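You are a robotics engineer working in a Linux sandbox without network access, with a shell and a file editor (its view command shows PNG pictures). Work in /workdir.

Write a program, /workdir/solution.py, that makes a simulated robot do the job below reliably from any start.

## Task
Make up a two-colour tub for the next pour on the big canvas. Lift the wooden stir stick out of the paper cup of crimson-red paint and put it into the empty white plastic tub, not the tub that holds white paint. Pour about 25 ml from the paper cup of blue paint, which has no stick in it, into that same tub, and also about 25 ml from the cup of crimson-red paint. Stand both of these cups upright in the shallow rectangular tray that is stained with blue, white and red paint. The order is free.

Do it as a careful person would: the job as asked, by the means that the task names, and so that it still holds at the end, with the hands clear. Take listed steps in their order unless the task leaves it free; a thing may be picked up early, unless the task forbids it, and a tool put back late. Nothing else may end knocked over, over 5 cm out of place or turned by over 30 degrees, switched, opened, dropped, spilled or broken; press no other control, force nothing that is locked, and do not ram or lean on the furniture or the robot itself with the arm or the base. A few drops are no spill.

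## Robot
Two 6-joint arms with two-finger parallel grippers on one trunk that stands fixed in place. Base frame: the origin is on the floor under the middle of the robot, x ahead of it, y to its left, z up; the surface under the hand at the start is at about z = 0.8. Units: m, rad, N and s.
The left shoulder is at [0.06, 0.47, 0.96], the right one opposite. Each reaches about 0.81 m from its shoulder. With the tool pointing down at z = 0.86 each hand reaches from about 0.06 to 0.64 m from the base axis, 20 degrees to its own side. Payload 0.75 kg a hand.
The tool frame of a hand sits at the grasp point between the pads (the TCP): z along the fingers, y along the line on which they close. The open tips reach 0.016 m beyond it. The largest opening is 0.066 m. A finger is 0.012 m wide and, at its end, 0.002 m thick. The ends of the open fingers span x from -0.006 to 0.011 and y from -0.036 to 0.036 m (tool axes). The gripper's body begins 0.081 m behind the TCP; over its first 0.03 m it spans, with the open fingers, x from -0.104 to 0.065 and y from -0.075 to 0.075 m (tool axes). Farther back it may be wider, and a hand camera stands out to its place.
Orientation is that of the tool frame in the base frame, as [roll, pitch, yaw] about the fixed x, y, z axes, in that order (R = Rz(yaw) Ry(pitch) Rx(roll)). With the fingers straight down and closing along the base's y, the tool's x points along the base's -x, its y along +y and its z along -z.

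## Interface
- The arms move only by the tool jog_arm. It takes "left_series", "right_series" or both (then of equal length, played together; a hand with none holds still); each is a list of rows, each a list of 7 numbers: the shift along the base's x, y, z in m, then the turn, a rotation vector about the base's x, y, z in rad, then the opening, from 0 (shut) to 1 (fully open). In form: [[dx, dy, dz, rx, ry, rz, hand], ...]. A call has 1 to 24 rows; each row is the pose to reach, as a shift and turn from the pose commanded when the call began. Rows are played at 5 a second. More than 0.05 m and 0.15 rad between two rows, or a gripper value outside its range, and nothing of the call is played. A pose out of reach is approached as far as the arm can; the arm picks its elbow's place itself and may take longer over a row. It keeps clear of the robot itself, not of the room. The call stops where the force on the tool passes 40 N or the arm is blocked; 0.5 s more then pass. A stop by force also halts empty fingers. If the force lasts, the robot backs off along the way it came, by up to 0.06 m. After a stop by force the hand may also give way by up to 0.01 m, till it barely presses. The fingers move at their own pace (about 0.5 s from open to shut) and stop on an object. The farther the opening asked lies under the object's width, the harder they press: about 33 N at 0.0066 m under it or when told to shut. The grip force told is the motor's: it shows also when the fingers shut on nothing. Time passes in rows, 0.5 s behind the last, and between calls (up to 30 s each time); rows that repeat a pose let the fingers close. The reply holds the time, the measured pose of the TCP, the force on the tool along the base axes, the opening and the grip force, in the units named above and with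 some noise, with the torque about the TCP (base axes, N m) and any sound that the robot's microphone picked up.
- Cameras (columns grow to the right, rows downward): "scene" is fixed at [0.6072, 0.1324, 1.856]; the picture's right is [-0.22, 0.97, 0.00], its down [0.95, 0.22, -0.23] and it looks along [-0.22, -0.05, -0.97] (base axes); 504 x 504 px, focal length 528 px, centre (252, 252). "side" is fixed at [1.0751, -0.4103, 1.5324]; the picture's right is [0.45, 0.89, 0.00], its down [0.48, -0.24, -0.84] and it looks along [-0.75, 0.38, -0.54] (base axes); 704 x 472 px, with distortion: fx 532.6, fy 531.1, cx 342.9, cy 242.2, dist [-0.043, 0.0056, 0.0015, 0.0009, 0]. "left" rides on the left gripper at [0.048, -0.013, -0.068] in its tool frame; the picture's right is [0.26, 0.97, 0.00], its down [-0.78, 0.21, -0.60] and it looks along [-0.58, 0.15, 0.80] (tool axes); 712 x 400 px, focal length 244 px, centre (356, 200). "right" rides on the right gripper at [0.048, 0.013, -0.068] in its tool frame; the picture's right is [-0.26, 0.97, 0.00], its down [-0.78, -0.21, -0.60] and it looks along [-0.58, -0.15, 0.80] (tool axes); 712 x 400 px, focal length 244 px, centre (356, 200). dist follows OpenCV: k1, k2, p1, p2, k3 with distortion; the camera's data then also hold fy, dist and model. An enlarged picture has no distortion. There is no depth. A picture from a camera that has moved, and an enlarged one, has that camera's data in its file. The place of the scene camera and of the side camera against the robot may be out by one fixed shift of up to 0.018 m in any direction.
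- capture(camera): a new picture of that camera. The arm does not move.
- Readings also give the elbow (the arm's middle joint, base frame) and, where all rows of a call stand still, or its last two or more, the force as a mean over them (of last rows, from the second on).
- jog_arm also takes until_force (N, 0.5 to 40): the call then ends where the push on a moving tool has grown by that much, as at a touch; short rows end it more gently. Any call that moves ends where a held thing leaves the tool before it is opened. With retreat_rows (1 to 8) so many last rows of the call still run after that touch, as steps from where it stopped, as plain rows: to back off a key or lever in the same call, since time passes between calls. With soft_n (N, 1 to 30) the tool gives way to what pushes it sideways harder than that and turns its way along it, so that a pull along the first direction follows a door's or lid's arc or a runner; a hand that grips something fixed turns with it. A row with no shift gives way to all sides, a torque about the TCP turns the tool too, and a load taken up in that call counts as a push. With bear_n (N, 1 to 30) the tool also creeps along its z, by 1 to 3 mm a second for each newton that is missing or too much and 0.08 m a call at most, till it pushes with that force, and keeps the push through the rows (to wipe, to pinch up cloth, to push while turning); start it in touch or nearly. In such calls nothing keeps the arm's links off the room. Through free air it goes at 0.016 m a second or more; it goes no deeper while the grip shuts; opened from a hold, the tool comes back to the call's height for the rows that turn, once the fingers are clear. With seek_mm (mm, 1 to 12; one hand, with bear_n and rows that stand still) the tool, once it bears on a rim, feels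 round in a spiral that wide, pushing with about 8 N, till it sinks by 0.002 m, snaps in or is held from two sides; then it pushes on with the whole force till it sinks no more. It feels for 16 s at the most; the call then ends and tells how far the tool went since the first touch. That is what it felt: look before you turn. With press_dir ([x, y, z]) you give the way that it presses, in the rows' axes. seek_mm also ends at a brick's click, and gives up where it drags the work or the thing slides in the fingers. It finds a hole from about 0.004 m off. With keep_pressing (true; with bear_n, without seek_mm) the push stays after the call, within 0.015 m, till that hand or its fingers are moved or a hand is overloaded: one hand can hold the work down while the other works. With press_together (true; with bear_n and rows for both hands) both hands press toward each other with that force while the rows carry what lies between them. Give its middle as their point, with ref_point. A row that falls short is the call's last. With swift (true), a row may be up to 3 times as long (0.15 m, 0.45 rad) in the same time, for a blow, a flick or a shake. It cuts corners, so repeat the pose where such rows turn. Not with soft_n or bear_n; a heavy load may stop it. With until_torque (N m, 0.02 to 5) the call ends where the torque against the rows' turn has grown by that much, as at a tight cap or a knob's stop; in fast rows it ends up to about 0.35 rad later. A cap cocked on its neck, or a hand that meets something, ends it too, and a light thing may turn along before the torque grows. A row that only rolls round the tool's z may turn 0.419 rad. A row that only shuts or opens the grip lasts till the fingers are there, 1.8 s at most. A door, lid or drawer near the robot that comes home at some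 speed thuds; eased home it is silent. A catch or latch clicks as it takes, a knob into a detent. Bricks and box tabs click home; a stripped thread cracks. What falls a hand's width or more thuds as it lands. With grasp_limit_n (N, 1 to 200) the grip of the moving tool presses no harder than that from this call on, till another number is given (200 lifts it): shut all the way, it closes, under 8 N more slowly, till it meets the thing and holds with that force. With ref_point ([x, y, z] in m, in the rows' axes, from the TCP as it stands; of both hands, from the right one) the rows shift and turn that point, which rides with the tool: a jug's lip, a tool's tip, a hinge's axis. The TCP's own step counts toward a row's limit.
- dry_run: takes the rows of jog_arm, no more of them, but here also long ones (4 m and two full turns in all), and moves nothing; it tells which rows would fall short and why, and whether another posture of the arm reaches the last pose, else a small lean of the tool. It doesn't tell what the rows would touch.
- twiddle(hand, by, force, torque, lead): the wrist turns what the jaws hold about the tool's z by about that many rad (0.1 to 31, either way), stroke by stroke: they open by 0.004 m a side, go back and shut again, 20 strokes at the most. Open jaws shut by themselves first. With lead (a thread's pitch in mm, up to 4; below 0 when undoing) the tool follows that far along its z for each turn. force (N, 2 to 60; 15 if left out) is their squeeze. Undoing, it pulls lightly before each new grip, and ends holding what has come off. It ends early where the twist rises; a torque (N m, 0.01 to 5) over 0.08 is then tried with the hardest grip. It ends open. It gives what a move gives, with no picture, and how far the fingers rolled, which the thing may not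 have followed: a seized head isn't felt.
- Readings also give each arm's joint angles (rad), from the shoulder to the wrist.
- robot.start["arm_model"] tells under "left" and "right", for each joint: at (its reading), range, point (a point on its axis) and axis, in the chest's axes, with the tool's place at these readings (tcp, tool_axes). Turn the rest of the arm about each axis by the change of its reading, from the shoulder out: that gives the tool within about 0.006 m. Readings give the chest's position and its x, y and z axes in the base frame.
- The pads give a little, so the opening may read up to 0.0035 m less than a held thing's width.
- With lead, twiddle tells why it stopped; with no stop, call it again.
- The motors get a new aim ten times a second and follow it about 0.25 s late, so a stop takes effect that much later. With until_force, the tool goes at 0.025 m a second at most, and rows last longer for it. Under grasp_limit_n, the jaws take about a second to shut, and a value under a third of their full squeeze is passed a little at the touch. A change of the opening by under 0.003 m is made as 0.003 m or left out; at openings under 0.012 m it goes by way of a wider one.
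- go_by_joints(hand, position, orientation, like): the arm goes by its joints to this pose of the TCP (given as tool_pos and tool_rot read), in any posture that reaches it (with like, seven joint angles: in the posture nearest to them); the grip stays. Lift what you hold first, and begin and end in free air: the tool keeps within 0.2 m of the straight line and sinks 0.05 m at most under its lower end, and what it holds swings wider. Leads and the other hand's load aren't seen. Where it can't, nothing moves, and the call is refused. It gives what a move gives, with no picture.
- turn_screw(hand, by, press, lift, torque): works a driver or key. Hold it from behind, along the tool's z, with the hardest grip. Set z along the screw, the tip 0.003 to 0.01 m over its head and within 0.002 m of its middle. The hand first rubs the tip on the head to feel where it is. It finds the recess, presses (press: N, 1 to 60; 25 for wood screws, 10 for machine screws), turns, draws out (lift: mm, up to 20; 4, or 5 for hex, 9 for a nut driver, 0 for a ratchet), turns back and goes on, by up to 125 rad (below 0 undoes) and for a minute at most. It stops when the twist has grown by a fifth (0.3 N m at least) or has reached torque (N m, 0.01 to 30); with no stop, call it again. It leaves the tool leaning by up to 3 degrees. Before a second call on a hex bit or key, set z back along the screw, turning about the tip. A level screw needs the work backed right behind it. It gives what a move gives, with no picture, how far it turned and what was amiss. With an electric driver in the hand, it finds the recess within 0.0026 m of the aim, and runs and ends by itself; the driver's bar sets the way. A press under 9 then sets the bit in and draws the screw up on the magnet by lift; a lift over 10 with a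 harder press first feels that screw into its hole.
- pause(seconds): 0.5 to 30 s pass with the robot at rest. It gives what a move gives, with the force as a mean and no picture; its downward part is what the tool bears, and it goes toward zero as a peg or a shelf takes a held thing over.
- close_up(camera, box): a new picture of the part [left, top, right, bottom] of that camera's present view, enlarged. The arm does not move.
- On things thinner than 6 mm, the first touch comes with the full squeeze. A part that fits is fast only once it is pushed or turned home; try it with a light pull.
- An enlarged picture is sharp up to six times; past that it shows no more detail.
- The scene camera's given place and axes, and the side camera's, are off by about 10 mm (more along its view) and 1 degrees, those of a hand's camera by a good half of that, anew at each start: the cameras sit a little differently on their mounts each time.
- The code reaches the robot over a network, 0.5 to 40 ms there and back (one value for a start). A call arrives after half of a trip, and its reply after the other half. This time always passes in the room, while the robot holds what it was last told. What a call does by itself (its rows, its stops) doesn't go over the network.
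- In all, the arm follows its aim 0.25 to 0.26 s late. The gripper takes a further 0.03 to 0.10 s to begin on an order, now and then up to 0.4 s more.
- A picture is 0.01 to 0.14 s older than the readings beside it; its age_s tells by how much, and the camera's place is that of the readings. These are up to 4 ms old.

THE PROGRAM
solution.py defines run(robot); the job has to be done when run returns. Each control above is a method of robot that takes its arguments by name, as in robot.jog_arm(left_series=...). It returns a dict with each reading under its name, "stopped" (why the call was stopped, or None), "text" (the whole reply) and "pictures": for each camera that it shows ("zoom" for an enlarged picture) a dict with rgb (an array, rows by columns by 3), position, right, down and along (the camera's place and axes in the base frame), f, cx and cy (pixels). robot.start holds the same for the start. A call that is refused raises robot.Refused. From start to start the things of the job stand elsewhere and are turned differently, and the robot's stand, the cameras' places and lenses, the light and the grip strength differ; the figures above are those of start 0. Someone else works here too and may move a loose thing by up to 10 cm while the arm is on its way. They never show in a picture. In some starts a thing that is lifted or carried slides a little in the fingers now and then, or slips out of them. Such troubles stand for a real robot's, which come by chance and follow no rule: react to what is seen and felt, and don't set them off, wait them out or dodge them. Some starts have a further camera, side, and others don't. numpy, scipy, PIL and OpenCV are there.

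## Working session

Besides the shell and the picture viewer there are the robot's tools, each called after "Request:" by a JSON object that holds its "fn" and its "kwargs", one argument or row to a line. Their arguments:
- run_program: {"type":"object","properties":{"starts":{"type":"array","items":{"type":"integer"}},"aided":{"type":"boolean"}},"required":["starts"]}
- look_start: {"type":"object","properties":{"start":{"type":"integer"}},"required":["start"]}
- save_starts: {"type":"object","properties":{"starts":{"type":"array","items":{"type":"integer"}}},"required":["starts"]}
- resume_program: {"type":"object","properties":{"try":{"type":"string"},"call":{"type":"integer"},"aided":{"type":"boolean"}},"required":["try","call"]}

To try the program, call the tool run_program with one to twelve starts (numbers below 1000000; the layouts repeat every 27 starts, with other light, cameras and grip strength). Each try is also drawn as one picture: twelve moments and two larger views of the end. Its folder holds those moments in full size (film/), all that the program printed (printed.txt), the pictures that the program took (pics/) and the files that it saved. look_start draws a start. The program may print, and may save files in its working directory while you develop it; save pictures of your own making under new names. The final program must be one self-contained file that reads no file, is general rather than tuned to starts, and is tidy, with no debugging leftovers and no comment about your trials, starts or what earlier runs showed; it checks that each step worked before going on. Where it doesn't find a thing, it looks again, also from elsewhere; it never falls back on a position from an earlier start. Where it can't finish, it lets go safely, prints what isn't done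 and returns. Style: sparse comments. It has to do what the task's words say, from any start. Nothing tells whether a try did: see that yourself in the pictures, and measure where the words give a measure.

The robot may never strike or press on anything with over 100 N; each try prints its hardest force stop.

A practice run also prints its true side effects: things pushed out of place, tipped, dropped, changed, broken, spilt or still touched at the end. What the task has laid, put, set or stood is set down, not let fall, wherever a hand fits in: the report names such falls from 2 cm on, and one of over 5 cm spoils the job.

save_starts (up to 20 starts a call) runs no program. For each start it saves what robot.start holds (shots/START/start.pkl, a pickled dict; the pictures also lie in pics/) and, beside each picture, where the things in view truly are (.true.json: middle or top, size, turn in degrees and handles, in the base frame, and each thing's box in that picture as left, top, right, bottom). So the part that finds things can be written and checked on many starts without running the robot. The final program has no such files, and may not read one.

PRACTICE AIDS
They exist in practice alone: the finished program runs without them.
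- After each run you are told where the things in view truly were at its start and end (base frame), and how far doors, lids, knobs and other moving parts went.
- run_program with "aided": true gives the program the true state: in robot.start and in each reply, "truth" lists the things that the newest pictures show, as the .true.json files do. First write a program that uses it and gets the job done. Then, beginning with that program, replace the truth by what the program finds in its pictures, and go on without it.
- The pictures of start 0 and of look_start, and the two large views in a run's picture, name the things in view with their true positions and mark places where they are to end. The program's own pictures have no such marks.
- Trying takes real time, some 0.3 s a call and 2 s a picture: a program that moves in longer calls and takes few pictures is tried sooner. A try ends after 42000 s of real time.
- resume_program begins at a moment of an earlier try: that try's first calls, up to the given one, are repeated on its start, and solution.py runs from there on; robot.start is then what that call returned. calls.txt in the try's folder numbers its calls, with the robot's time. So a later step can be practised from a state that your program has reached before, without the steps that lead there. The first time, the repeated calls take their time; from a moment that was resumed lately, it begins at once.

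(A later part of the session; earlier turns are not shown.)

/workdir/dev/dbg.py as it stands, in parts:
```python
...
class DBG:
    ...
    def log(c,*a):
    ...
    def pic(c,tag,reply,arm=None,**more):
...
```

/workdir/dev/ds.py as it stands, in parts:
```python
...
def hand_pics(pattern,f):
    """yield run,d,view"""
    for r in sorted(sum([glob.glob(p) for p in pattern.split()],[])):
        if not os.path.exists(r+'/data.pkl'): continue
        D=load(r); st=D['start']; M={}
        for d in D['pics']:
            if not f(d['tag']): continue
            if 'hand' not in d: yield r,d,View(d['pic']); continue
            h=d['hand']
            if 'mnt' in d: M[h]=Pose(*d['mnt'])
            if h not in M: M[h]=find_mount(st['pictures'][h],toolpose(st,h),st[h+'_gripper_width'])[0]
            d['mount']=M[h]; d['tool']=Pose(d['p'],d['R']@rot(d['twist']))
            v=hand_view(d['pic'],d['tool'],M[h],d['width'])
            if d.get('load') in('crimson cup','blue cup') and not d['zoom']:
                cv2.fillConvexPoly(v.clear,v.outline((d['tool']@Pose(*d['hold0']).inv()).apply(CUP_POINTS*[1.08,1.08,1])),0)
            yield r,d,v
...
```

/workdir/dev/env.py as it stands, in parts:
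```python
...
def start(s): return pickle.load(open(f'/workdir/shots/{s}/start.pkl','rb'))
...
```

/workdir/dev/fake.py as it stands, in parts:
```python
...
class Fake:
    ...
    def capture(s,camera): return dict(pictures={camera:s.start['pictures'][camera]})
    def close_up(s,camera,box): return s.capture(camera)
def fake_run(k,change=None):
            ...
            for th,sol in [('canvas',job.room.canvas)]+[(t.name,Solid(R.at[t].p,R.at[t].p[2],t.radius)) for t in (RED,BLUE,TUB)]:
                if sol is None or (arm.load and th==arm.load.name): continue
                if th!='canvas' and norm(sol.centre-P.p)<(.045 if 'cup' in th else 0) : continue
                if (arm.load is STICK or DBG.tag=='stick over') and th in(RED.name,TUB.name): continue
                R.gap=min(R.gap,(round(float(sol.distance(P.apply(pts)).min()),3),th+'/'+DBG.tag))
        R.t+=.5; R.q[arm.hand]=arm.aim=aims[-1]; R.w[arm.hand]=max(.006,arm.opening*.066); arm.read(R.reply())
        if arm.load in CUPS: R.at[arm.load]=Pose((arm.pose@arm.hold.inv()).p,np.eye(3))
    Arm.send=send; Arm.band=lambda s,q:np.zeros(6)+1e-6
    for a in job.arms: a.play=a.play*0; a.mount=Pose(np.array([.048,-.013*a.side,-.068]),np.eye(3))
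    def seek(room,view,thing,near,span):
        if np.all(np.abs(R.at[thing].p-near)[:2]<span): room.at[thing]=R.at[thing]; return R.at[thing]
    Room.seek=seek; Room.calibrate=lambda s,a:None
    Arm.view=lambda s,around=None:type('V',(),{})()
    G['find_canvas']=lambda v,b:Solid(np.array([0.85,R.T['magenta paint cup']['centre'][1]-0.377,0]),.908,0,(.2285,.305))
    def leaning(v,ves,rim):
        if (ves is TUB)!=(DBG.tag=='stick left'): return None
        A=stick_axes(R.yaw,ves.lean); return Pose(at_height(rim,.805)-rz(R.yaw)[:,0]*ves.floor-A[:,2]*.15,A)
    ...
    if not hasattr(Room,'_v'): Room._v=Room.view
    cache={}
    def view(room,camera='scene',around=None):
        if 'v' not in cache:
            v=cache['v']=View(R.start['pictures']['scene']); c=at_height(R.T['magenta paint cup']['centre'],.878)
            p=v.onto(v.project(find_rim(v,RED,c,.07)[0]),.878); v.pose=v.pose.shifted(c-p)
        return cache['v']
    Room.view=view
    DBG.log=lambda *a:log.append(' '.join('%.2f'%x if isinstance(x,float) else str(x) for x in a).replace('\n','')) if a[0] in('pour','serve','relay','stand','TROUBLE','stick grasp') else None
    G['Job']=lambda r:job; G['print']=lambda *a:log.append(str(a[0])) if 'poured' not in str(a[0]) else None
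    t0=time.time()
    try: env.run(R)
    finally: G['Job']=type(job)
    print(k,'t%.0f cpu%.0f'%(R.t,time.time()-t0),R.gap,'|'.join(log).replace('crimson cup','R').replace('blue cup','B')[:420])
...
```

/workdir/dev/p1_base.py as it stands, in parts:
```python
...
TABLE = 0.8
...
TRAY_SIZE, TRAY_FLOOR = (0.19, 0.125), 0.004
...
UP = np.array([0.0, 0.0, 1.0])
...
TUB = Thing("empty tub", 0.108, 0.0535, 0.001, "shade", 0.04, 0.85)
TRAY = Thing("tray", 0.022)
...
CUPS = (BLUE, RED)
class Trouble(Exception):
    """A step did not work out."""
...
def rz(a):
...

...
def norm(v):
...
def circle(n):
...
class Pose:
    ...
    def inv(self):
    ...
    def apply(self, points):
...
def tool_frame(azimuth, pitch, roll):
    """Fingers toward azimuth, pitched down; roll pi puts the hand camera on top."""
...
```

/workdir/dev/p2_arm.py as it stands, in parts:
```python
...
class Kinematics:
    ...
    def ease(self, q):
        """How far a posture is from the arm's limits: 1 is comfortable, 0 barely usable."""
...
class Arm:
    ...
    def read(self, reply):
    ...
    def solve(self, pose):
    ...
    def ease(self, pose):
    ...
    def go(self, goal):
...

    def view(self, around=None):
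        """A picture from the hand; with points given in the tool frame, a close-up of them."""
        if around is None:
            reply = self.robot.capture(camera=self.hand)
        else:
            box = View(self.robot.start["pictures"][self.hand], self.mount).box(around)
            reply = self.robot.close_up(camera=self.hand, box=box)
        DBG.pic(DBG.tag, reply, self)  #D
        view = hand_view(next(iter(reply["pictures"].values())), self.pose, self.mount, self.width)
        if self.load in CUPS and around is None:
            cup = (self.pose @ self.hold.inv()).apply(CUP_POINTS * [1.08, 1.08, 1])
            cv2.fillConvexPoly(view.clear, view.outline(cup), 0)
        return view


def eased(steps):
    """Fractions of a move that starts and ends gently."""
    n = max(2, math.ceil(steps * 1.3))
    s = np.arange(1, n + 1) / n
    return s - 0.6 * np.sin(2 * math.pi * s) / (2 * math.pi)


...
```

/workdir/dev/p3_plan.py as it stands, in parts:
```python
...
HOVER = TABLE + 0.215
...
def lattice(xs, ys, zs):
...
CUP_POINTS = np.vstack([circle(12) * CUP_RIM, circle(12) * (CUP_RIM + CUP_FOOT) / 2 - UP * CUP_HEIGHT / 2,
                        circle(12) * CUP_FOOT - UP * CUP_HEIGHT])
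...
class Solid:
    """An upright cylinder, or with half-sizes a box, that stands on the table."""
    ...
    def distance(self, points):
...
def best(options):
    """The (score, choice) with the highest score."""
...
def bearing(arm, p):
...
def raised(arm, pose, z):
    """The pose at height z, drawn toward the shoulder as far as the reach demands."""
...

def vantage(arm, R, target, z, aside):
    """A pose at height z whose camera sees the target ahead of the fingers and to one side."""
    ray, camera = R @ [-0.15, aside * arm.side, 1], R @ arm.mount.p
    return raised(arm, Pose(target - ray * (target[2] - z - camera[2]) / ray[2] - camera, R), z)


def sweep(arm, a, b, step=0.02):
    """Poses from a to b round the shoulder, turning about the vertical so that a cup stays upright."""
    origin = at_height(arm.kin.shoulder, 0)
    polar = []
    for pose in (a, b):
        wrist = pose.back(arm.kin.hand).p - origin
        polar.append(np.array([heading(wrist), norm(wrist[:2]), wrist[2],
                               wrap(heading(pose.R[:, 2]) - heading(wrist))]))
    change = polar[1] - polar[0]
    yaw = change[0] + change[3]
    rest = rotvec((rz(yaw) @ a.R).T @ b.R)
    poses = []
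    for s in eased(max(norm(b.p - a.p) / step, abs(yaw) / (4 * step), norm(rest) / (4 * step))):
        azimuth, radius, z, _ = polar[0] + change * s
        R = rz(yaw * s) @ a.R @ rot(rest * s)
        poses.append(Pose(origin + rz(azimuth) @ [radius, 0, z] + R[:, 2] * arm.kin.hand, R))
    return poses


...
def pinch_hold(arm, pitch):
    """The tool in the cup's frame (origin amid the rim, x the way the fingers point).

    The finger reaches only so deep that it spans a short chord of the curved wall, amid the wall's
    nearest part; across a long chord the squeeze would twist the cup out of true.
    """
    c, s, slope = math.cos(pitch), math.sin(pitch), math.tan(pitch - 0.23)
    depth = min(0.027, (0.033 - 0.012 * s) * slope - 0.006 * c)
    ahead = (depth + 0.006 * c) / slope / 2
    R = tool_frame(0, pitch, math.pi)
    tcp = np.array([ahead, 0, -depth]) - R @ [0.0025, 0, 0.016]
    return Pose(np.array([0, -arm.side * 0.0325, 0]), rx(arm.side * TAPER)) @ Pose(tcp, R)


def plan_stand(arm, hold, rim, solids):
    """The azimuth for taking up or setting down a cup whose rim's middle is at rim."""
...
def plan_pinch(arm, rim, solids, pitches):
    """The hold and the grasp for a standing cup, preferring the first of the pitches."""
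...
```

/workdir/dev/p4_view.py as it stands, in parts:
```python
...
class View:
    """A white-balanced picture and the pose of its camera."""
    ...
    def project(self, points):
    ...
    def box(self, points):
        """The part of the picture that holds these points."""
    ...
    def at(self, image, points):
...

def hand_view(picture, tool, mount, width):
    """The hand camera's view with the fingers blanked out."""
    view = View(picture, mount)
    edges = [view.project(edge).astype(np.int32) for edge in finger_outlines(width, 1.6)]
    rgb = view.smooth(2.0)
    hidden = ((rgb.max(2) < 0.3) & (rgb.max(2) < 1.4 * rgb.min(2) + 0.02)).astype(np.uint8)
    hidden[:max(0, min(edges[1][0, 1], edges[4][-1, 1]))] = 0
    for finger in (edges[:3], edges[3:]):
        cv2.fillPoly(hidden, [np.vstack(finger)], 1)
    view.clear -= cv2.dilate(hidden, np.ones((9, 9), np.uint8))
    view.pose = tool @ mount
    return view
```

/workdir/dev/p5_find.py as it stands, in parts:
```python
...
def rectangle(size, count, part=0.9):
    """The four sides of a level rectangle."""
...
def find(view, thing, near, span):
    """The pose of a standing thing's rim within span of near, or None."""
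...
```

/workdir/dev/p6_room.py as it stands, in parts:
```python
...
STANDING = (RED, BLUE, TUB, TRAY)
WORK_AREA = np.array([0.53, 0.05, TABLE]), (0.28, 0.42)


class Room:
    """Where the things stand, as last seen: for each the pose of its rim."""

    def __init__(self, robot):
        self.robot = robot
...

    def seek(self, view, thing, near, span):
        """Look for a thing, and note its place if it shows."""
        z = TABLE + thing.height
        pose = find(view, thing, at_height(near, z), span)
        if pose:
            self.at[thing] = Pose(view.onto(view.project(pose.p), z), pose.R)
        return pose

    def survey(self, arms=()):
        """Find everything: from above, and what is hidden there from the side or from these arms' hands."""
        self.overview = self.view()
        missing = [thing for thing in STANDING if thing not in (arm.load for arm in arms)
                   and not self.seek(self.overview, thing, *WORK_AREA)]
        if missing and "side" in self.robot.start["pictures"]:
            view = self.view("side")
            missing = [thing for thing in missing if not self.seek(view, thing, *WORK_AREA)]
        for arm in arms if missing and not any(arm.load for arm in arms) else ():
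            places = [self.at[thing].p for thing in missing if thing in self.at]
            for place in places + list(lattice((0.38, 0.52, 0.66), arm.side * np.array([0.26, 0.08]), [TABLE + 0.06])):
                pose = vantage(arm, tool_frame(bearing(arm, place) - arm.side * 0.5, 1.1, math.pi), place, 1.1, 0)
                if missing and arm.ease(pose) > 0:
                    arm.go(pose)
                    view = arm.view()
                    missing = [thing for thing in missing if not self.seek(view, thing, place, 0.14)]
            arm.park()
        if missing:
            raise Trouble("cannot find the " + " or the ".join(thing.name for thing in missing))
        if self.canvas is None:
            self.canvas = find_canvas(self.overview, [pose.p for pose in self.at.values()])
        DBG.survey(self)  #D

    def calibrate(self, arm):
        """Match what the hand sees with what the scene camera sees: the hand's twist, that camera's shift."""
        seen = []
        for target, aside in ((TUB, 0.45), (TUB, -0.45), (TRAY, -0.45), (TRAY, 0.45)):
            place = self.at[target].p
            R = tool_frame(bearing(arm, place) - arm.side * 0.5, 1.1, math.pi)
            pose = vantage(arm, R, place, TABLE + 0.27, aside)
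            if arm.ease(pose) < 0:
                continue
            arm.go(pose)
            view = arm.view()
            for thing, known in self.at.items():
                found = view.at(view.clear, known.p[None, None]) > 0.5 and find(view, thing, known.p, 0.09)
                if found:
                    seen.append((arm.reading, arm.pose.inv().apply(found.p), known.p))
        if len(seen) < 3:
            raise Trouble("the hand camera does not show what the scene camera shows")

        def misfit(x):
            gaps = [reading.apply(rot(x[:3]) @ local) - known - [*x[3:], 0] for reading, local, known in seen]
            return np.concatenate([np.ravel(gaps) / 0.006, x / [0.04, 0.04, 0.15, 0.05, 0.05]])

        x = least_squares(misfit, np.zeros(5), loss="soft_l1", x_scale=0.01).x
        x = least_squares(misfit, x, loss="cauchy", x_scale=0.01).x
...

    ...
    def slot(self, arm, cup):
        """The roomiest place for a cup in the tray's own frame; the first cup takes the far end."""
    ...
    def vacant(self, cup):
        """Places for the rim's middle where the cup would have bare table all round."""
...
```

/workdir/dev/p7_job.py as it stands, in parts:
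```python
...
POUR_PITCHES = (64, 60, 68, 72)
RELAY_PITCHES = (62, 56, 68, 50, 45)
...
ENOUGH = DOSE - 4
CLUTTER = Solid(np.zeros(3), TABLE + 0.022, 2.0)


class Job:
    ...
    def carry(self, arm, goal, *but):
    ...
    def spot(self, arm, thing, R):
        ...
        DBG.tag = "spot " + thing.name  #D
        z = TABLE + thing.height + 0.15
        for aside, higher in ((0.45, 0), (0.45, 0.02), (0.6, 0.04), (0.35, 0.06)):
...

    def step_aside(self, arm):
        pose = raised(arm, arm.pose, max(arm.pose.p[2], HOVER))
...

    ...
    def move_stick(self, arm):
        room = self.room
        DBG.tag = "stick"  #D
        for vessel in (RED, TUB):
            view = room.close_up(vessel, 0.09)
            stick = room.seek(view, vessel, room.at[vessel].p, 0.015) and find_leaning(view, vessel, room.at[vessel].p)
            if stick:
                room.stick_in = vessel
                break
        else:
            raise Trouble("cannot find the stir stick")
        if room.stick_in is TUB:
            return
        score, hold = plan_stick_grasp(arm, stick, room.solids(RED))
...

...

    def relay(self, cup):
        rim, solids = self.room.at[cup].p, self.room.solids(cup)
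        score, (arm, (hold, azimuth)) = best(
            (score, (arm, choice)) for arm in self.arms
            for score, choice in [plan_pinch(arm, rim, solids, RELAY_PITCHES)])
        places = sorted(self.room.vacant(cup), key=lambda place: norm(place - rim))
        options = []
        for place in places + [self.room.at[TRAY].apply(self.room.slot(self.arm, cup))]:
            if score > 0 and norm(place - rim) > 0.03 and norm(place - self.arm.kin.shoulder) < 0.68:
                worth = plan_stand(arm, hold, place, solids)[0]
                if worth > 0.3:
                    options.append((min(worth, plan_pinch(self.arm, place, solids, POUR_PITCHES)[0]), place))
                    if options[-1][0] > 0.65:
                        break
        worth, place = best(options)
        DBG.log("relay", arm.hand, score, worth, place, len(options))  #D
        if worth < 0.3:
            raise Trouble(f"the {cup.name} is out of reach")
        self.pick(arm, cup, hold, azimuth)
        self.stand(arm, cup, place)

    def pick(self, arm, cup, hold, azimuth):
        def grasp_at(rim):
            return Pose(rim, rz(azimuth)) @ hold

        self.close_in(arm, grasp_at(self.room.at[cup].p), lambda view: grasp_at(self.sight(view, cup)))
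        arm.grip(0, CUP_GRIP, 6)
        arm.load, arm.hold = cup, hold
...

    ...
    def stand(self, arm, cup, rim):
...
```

View /workdir/m1.png

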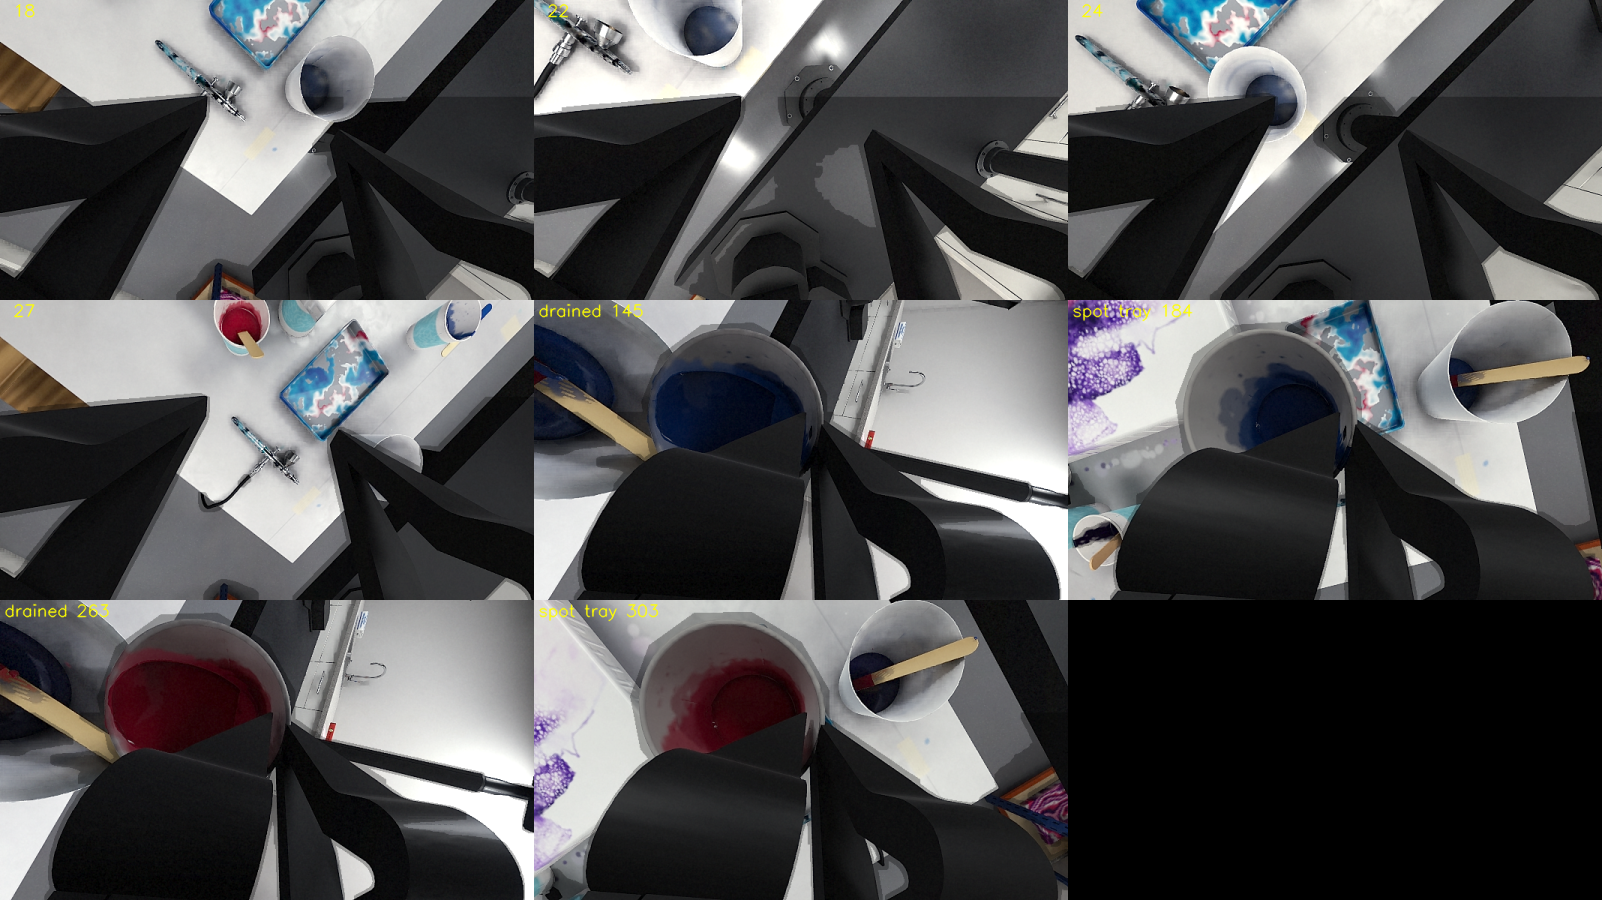

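```bash
cd /workdir; python - <<'E'
s=open('/workdir/dev/p3_plan.py').read()
old=s[s.index('def vantage'):s.index('def sweep')]
new='''def shown(view, points, solids):
    """The share of the points that the view shows, with none of the solids in front."""
    rays = points[:, None] + (view.pose.p - points)[:, None] * np.linspace(0.03, 0.6, 12)[:, None]
    free = np.all([solid.distance(rays.reshape(-1, 3)).reshape(len(points), -1) > 0 for solid in solids], axis=(0, 2))
    return float((view.at(view.clear, points[None])[0] * free).mean())


def plan_look(arm, R, points, solids, asides=(0.3, 0.5, 0.7), higher=0.0):
    """A pose, turned from R about the vertical, whose camera sees the points to one side of the fingers."""
    window, target = arm.window(), points.mean(0)
    options = []
    for turn, aside, z in lattice(np.radians(np.arange(-60, 61, 15)), asides, higher + np.array([0.01, 0.05, 0.09])):
        turned = rz(turn) @ R
        ray, camera = turned @ [-0.15, aside * arm.side, 1], turned @ arm.mount.p
        p = target - ray * (target[2] - HOVER - z - camera[2]) / ray[2] - camera
        pose = raised(arm, Pose(p, turned), HOVER + z)
        q = arm.solve(pose)
        if arm.kin.ease(q) > 0.15 and (arm.load is None or abs(q[5] - arm.q[5]) < 2.5):
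            window.pose = pose @ arm.mount
            options.append((shown(window, points, solids) - 0.06 * abs(turn) - 0.5 * z - 0.05 * abs(aside), pose))
    return best(options)


'''
s=s.replace(old,new)
s=s.replace("tcp = np.array([ahead, 0, -depth]) - R @ [0.0025, 0, 0.016]","tcp = np.array([ahead - 0.005, 0, -depth]) - R @ [0.0025, 0, 0.016]")
open('/workdir/dev/p3_plan.py','w').write(s)

s=open('/workdir/dev/p2_arm.py').read()
old=s[s.index('    def view(self, around'):s.index('def eased')]
new='''    def window(self):
        """A view that tells only which pixels the fingers and a held cup leave free."""
        view = View(self.robot.start["pictures"][self.hand], self.mount)
        view.clear[int(view.project(UP * 0.016)[1]):] = 0
        self.mask_cup(view)
        return view

    def mask_cup(self, view):
        if self.load in CUPS:
            cv2.fillConvexPoly(view.clear, view.outline(self.hold.inv().apply(CUP_POINTS * [1.08, 1.08, 1])), 0)

    def view(self, around=None):
        """A picture from the hand; with points given in the tool frame, a close-up of them."""
        if around is None:
            reply = self.robot.capture(camera=self.hand)
        else:
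            reply = self.robot.close_up(camera=self.hand, box=self.window().box(around))
        DBG.pic(DBG.tag, reply, self)  #D
        view = hand_view(next(iter(reply["pictures"].values())), self.mount, self.width)
        if around is None:
            self.mask_cup(view)
        view.pose = self.pose @ self.mount
        return view


'''
s=s.replace(old,new)
open('/workdir/dev/p2_arm.py','w').write(s)
s=open('/workdir/dev/p4_view.py').read()
s=s.replace("def hand_view(picture, tool, mount, width):","def hand_view(picture, mount, width):").replace("    view.pose = tool @ mount\n","").replace('''"""The hand camera's view with the fingers blanked out."""''','''"""The hand camera's view in the tool frame, with the fingers blanked out."""''')
open('/workdir/dev/p4_view.py','w').write(s)
s=open('/workdir/dev/ds.py').read()
s=s.replace("v=hand_view(d['pic'],d['tool'],M[h],d['width'])","v=hand_view(d['pic'],M[h],d['width']); v.pose=d['tool']@M[h]")
open('/workdir/dev/ds.py','w').write(s)

s=open('/workdir/dev/p6_room.py').read()
old=s[s.index('                pose = vantage(arm, tool_frame('):s.index('                    arm.go(pose)\n                    view = arm.view()\n                    missing')]
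new='''                pose = plan_look(arm, looking_down(arm, place), place + circle(12) * 0.06, [CLUTTER], (0,), 0.04)[1]
                if missing and pose:
'''
s=s.replace(old,new)
old=s[s.index('        seen = []\n'):s.index('        if len(seen) < 3')]
new='''        seen = []
        for target, aside in ((TUB, 0.45), (TUB, -0.45), (TRAY, -0.45), (TRAY, 0.45)):
            R = looking_down(arm, self.at[target].p)
            pose = plan_look(arm, R, self.rim(target), self.solids(target), (aside,), 0.04)[1]
            if pose is None:
                continue
            arm.go(pose)
            view = arm.view()
            for thing, known in self.at.items():
                found = shown(view, self.rim(thing), self.solids(thing)) > 0.8 and find(view, thing, known.p, 0.09)
                if found:
                    seen.append((arm.reading, arm.pose.inv().apply(found.p), known.p))
'''
s=s.replace(old,new)
s=s.replace('''    def seek(self''','''    def rim(self, thing):
        outline = rectangle(TRAY_SIZE, 8).reshape(-1, 3) if thing is TRAY else circle(24) * thing.radius
        return self.at[thing].apply(outline)

    def seek(self''')
s=s.replace('''WORK_AREA = np.array([0.53, 0.05, TABLE]), (0.28, 0.42)
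''','''WORK_AREA = np.array([0.53, 0.05, TABLE]), (0.28, 0.42)
CLUTTER = Solid(np.zeros(3), TABLE + 0.022, 2.0)


def looking_down(arm, place):
    return tool_frame(bearing(arm, place) - arm.side * 0.6, 1.1, math.pi)
''')
open('/workdir/dev/p6_room.py','w').write(s)

s=open('/workdir/dev/p7_job.py').read()
s=s.replace('CLUTTER = Solid(np.zeros(3), TABLE + 0.022, 2.0)\n','')
old=s[s.index('        z = TABLE + thing.height + 0.15'):s.index('    def step_aside')]
new='''        room = self.room
        for higher in (0, 0.02, 0, 0.04):
            score, pose = plan_look(arm, R, room.rim(thing), room.solids(thing, arm.load), higher=higher)
            DBG.log("look", thing.name, score)  #D
            if pose:
                self.carry(arm, pose)
                if room.seek(arm.view(), thing, room.at[thing].p, 0.03):
                    return room.at[thing].p
            self.step_aside(arm)
        raise Trouble(f"the hand camera cannot see the {thing.name}")

'''
s=s.replace(old,new)
old=s[s.index('    def relay'):s.index('    def pick')]
new='''    def relay(self, cup):
        """Set a cup down, with either arm, where the pouring arm can take it with steep fingers."""
        room = self.room
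        rim, solids = room.at[cup].p, room.solids(cup)
        places = [*room.vacant(cup), room.at[TRAY].apply(room.slot(self.arm, cup))]
        places = [(plan_pinch(self.arm, place, solids, POUR_PITCHES)[0] - 0.5 * norm(place - rim), place)
                  for place in places if norm(place - self.arm.kin.shoulder) < 0.68 and 0.03 < norm(place - rim) < 0.3]
        places.sort(key=lambda option: -option[0])
        options = []
        for arm in self.arms:
            for pitch in RELAY_PITCHES:
                ease, (hold, azimuth) = plan_pinch(arm, rim, solids, [pitch])
                for worth, place in places if ease > 0.1 else ():
                    room_there = plan_stand(arm, hold, place, solids)[0]
                    if room_there > 0.3:
                        score = min(ease, worth, room_there) - 0.01 * abs(pitch - RELAY_PITCHES[0])
                        options.append((score, (arm, hold, azimuth, place)))
                        break
        score, choice = best(options)
        if score < 0:
            raise Trouble(f"the {cup.name} is out of reach")
        arm, hold, azimuth, place = choice
        DBG.log("relay", arm.hand, score, np.degrees(math.asin(-hold.R[2, 2])), place)  #D
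        self.pick(arm, cup, hold, azimuth)
        self.stand(arm, cup, place)

'''
s=s.replace(old,new)
open('/workdir/dev/p7_job.py','w').write(s)
E
sed -i "s/'pour','serve','relay'/'look','pour','serve','relay'/; s/a.mount=Pose(np.array(\[.048,-.013\*a.side,-.068\]),np.eye(3))/a.mount=toolpose(R.start,a.hand).inv()@camera_pose(R.start['pictures'][a.hand])/" dev/fake.py
cat > dev/fk.sh <<'E'
python dev/fake.py "$1" | sed 's/stick grasp/sg/; s/ 0.88\]/]/g; s/serve //g; s/\[1. 0. 0.\]//; s/stand \[[^]]*\]/st/g; s/look empty tub/lu/g; s/look tray/lt/g' | cut -c1-${2:-290}
E
bash dev/fk.sh "range(27)"
```

```text
0 t258 cpu1 (0.008, 'blue cup/near') sg 0.67 |lu 0.96|B 0.70|pour 1.00|lu 0.95|lt 0.80|st 0.68|R 0.50|pour 1.00|lu 0.97|lt 0.71|st 0.93|Done.
1 t291 cpu3 (0.008, 'blue cup/near') sg 0.67 |lu 0.96|B -0.05|relay right 0.65 61.05 [ 0.35 -0.1  ]|st 0.97|B 0.70|pour 0.99|lu 0.95|lt 0.85|st 0.88|R 0.50|pour 1.00|lu 0.95|lt 0.73|st 0.98|Done.
2 t296 cpu2 (0.008, 'blue cup/near') sg 0.67 |lu 0.96|B -1.00|relay right 0.63 61.05 [ 0.35 -0.12 ]|st 0.97|B 0.70|pour 0.96|lu 0.95|lt 0.81|st 0.96|R 0.50|pour 1.00|lu 0.95|lt 0.76|st 0.98|Done.
3 t290 cpu2 (0.006, 'blue cup/near') sg 0.67 |lu 0.96|B 0.27|relay left 0.47 49.39 [0.53 0.1 ]|st 0.99|B 0.70|pour 0.97|lu 0.97|lt 0.93|st 1.00|R 0.51|pour 1.00|lu 0.97|lt 0.79|st 0.98|Done.
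4 t288 cpu3 (0.008, 'blue cup/near') sg 0.68 |lu 0.96|B -1.00|relay right 0.66 61.05 [ 0.47 -0.04 ]|st 1.00|B 0.70|pour 1.00|lu 0.97|lt 0.82|st 0.96|R 0.51|pour 1.00|lu 0.97|lt 0.73|st 0.95|Done.
5 t319 cpu2 (0.006, 'crimson cup/near') sg 0.56 |lu 0.96|B -1.00|relay right 0.45 44.49 [0.53 0.06]|st 0.70|B 0.70|pour 0.96|lu 0.95|lt 0.88|st 0.85|R -1.00|relay left 0.56 49.39 [0.65 0.18]|st 0.99|R 0.70|pour 0.96|lu 0.95|lt 0.72|st 0.99|Done.
6 t294 cpu3 (0.008, 'blue cup/near') sg 0.67 |lu 0.96|B -1.00|relay right 0.57 61.05 [0.53 0.  ]|st 0.74|B 0.64|pour 0.98|lu 0.96|lt 0.87|st 0.97|R 0.50|pour 1.00|lu 0.96|lt 0.75|st 0.98|Done.
7 t259 cpu1 (0.007, 'blue cup/near') sg 0.67 |lu 0.96|B 0.45|pour 0.89|lu 0.95|lt 0.83|st 0.97|R 0.50|pour 1.00|lu 0.95|lt 0.70|st 0.97|Done.
8 t261 cpu1 (0.008, 'blue cup/near') sg 0.67 |lu 0.96|B 0.70|pour 1.00|lu 0.95|lt 0.81|st 0.96|R 0.50|pour 1.00|lu 0.95|lt 0.75|st 0.97|Done.
9 t260 cpu1 (0.01, 'blue cup/near') sg 0.67 |lu 0.96|B 0.64|pour 1.00|lu 0.95|lt 0.87|st 0.80|R 0.50|pour 1.00|lu 0.95|lt 0.68|st 0.95|Done.
10 t258 cpu1 (0.008, 'blue cup/near') sg 0.67 |lu 0.96|B 0.55|pour 1.00|lu 0.97|lt 0.88|st 0.95|R 0.51|pour 1.00|lu 0.97|lt 0.77|st 0.96|Done.
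11 t258 cpu1 (0.008, 'blue cup/near') sg 0.85 |lu 0.96|B 0.70|pour 1.00|lu 0.95|lt 0.88|st 0.98|R 0.64|pour 1.00|lu 0.95|lt 0.72|st 0.95|Done.
12 t261 cpu1 (0.01, 'blue cup/near') sg 0.67 |lu 0.96|B 0.52|pour 1.00|lu 0.95|lt 0.89|st 0.99|R 0.51|pour 1.00|lu 0.95|lt 0.72|st 0.95|Done.
13 t261 cpu1 (0.01, 'blue cup/near') sg 0.67 |lu 0.96|B 0.58|pour 1.00|lu 0.95|lt 0.87|st 0.96|R 0.51|pour 1.00|lu 0.95|lt 0.76|st 0.97|Done.
14 t261 cpu1 (0.01, 'blue cup/near') sg 0.85 |lu 0.96|B 0.64|pour 1.00|lu 0.95|lt 0.94|st 0.99|R 0.64|pour 1.00|lu 0.95|lt 0.77|st 0.93|Done.
15 t256 cpu1 (0.008, 'blue cup/near') sg 0.67 |lu 0.96|B 0.42|pour 0.68|lu 0.95|lt 0.80|st 0.81|R 0.50|pour 1.00|lu 0.95|lt 0.72|st 0.96|Done.
16 t254 cpu1 (0.008, 'blue cup/near') sg 0.85 |lu 0.96|B 0.70|pour 1.00|lu 0.97|lt 0.87|st 0.86|R 0.64|pour 1.00|lu 0.97|lt 0.73|st 0.93|Done.
17 t291 cpu2 (0.008, 'blue cup/near') sg 0.67 |lu 0.96|B -1.00|relay right 0.59 61.05 [ 0.51 -0.01 ]|st 1.00|B 0.64|pour 0.97|lu 0.95|lt 0.91|st 0.98|R 0.51|pour 1.00|lu 0.95|lt 0.74|st 0.98|Done.
18 t291 cpu3 (0.008, 'blue cup/near') sg 0.67 |lu 0.96|B -1.00|relay right 0.66 61.05 [ 0.48 -0.03 ]|st 1.00|B 0.70|pour 1.00|lu 0.97|lt 0.87|st 0.97|R 0.50|pour 1.00|lu 0.97|lt 0.76|st 0.97|Done.
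19 t296 cpu3 (0.008, 'blue cup/near') sg 0.67 |lu 0.96|B -1.00|relay right 0.57 61.05 [ 0.35 -0.12 ]|st 0.97|B 0.66|pour 0.95|lu 0.96|lt 0.82|st 0.96|R 0.50|pour 1.00|lu 0.97|lt 0.78|st 0.98|Done.
20 t288 cpu2 (0.008, 'blue cup/near') sg 0.85 |lu 0.96|B -1.00|relay right 0.67 61.05 [0.51 0.  ]|st 0.89|B 0.70|pour 1.00|lu 0.95|lt 0.90|st 0.99|R 0.64|pour 1.00|lu 0.95|lt 0.65|st 0.94|Done.
21 t264 cpu1 (0.01, 'blue cup/near') sg 0.67 |lu 0.96|B 0.32|pour 1.00|lu 0.95|lt 0.86|st 0.96|R 0.50|pour 1.00|lu 0.95|lt 0.76|st 0.98|Done.
22 t259 cpu1 (0.008, 'blue cup/near') sg 0.85 |lu 0.96|B 0.70|pour 0.99|lu 0.97|lt 0.88|st 0.98|R 0.64|pour 1.00|lu 0.97|lt 0.80|st 0.98|Done.
23 t290 cpu2 (0.008, 'blue cup/near') sg 0.67 |lu 0.96|B -1.00|relay right 0.67 61.05 [ 0.44 -0.06 ]|st 0.99|B 0.70|pour 1.00|lu 0.96|lt 0.87|st 0.96|R 0.51|pour 1.00|lu 0.97|lt 0.76|st 0.98|Done.
24 t324 cpu2 (0.006, 'crimson cup/near') sg 0.56 |lu 0.96|B -0.25|relay right 0.53 61.05 [ 0.35 -0.13 ]|st 0.97|B 0.62|pour 1.00|lu 0.95|lt 0.89|st 0.90|R -1.00|relay left 0.56 49.39 [0.65 0.18]|st 0.99|R 0.70|pour 0.97|lu 0.95|lt 0.75|st 0.98|Done.
25 t296 cpu2 (0.008, 'blue cup/near') sg 0.67 |lu 0.96|B -0.14|relay right 0.56 61.05 [ 0.35 -0.12 ]|st 0.97|B 0.62|pour 0.96|lu 0.95|lt 0.88|st 0.97|R 0.51|pour 1.00|lu 0.95|lt 0.75|st 0.98|Done.
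26 t295 cpu1 (0.007, 'blue cup/near') sg 0.67 |lu 0.96|B -1.00|relay right 0.39 44.49 [0.52 0.06]|st 0.56|B 0.70|pour 0.98|lu 0.95|lt 0.87|st 0.95|R 0.51|pour 1.00|lu 0.97|lt 0.77|st 0.99|Done.
```

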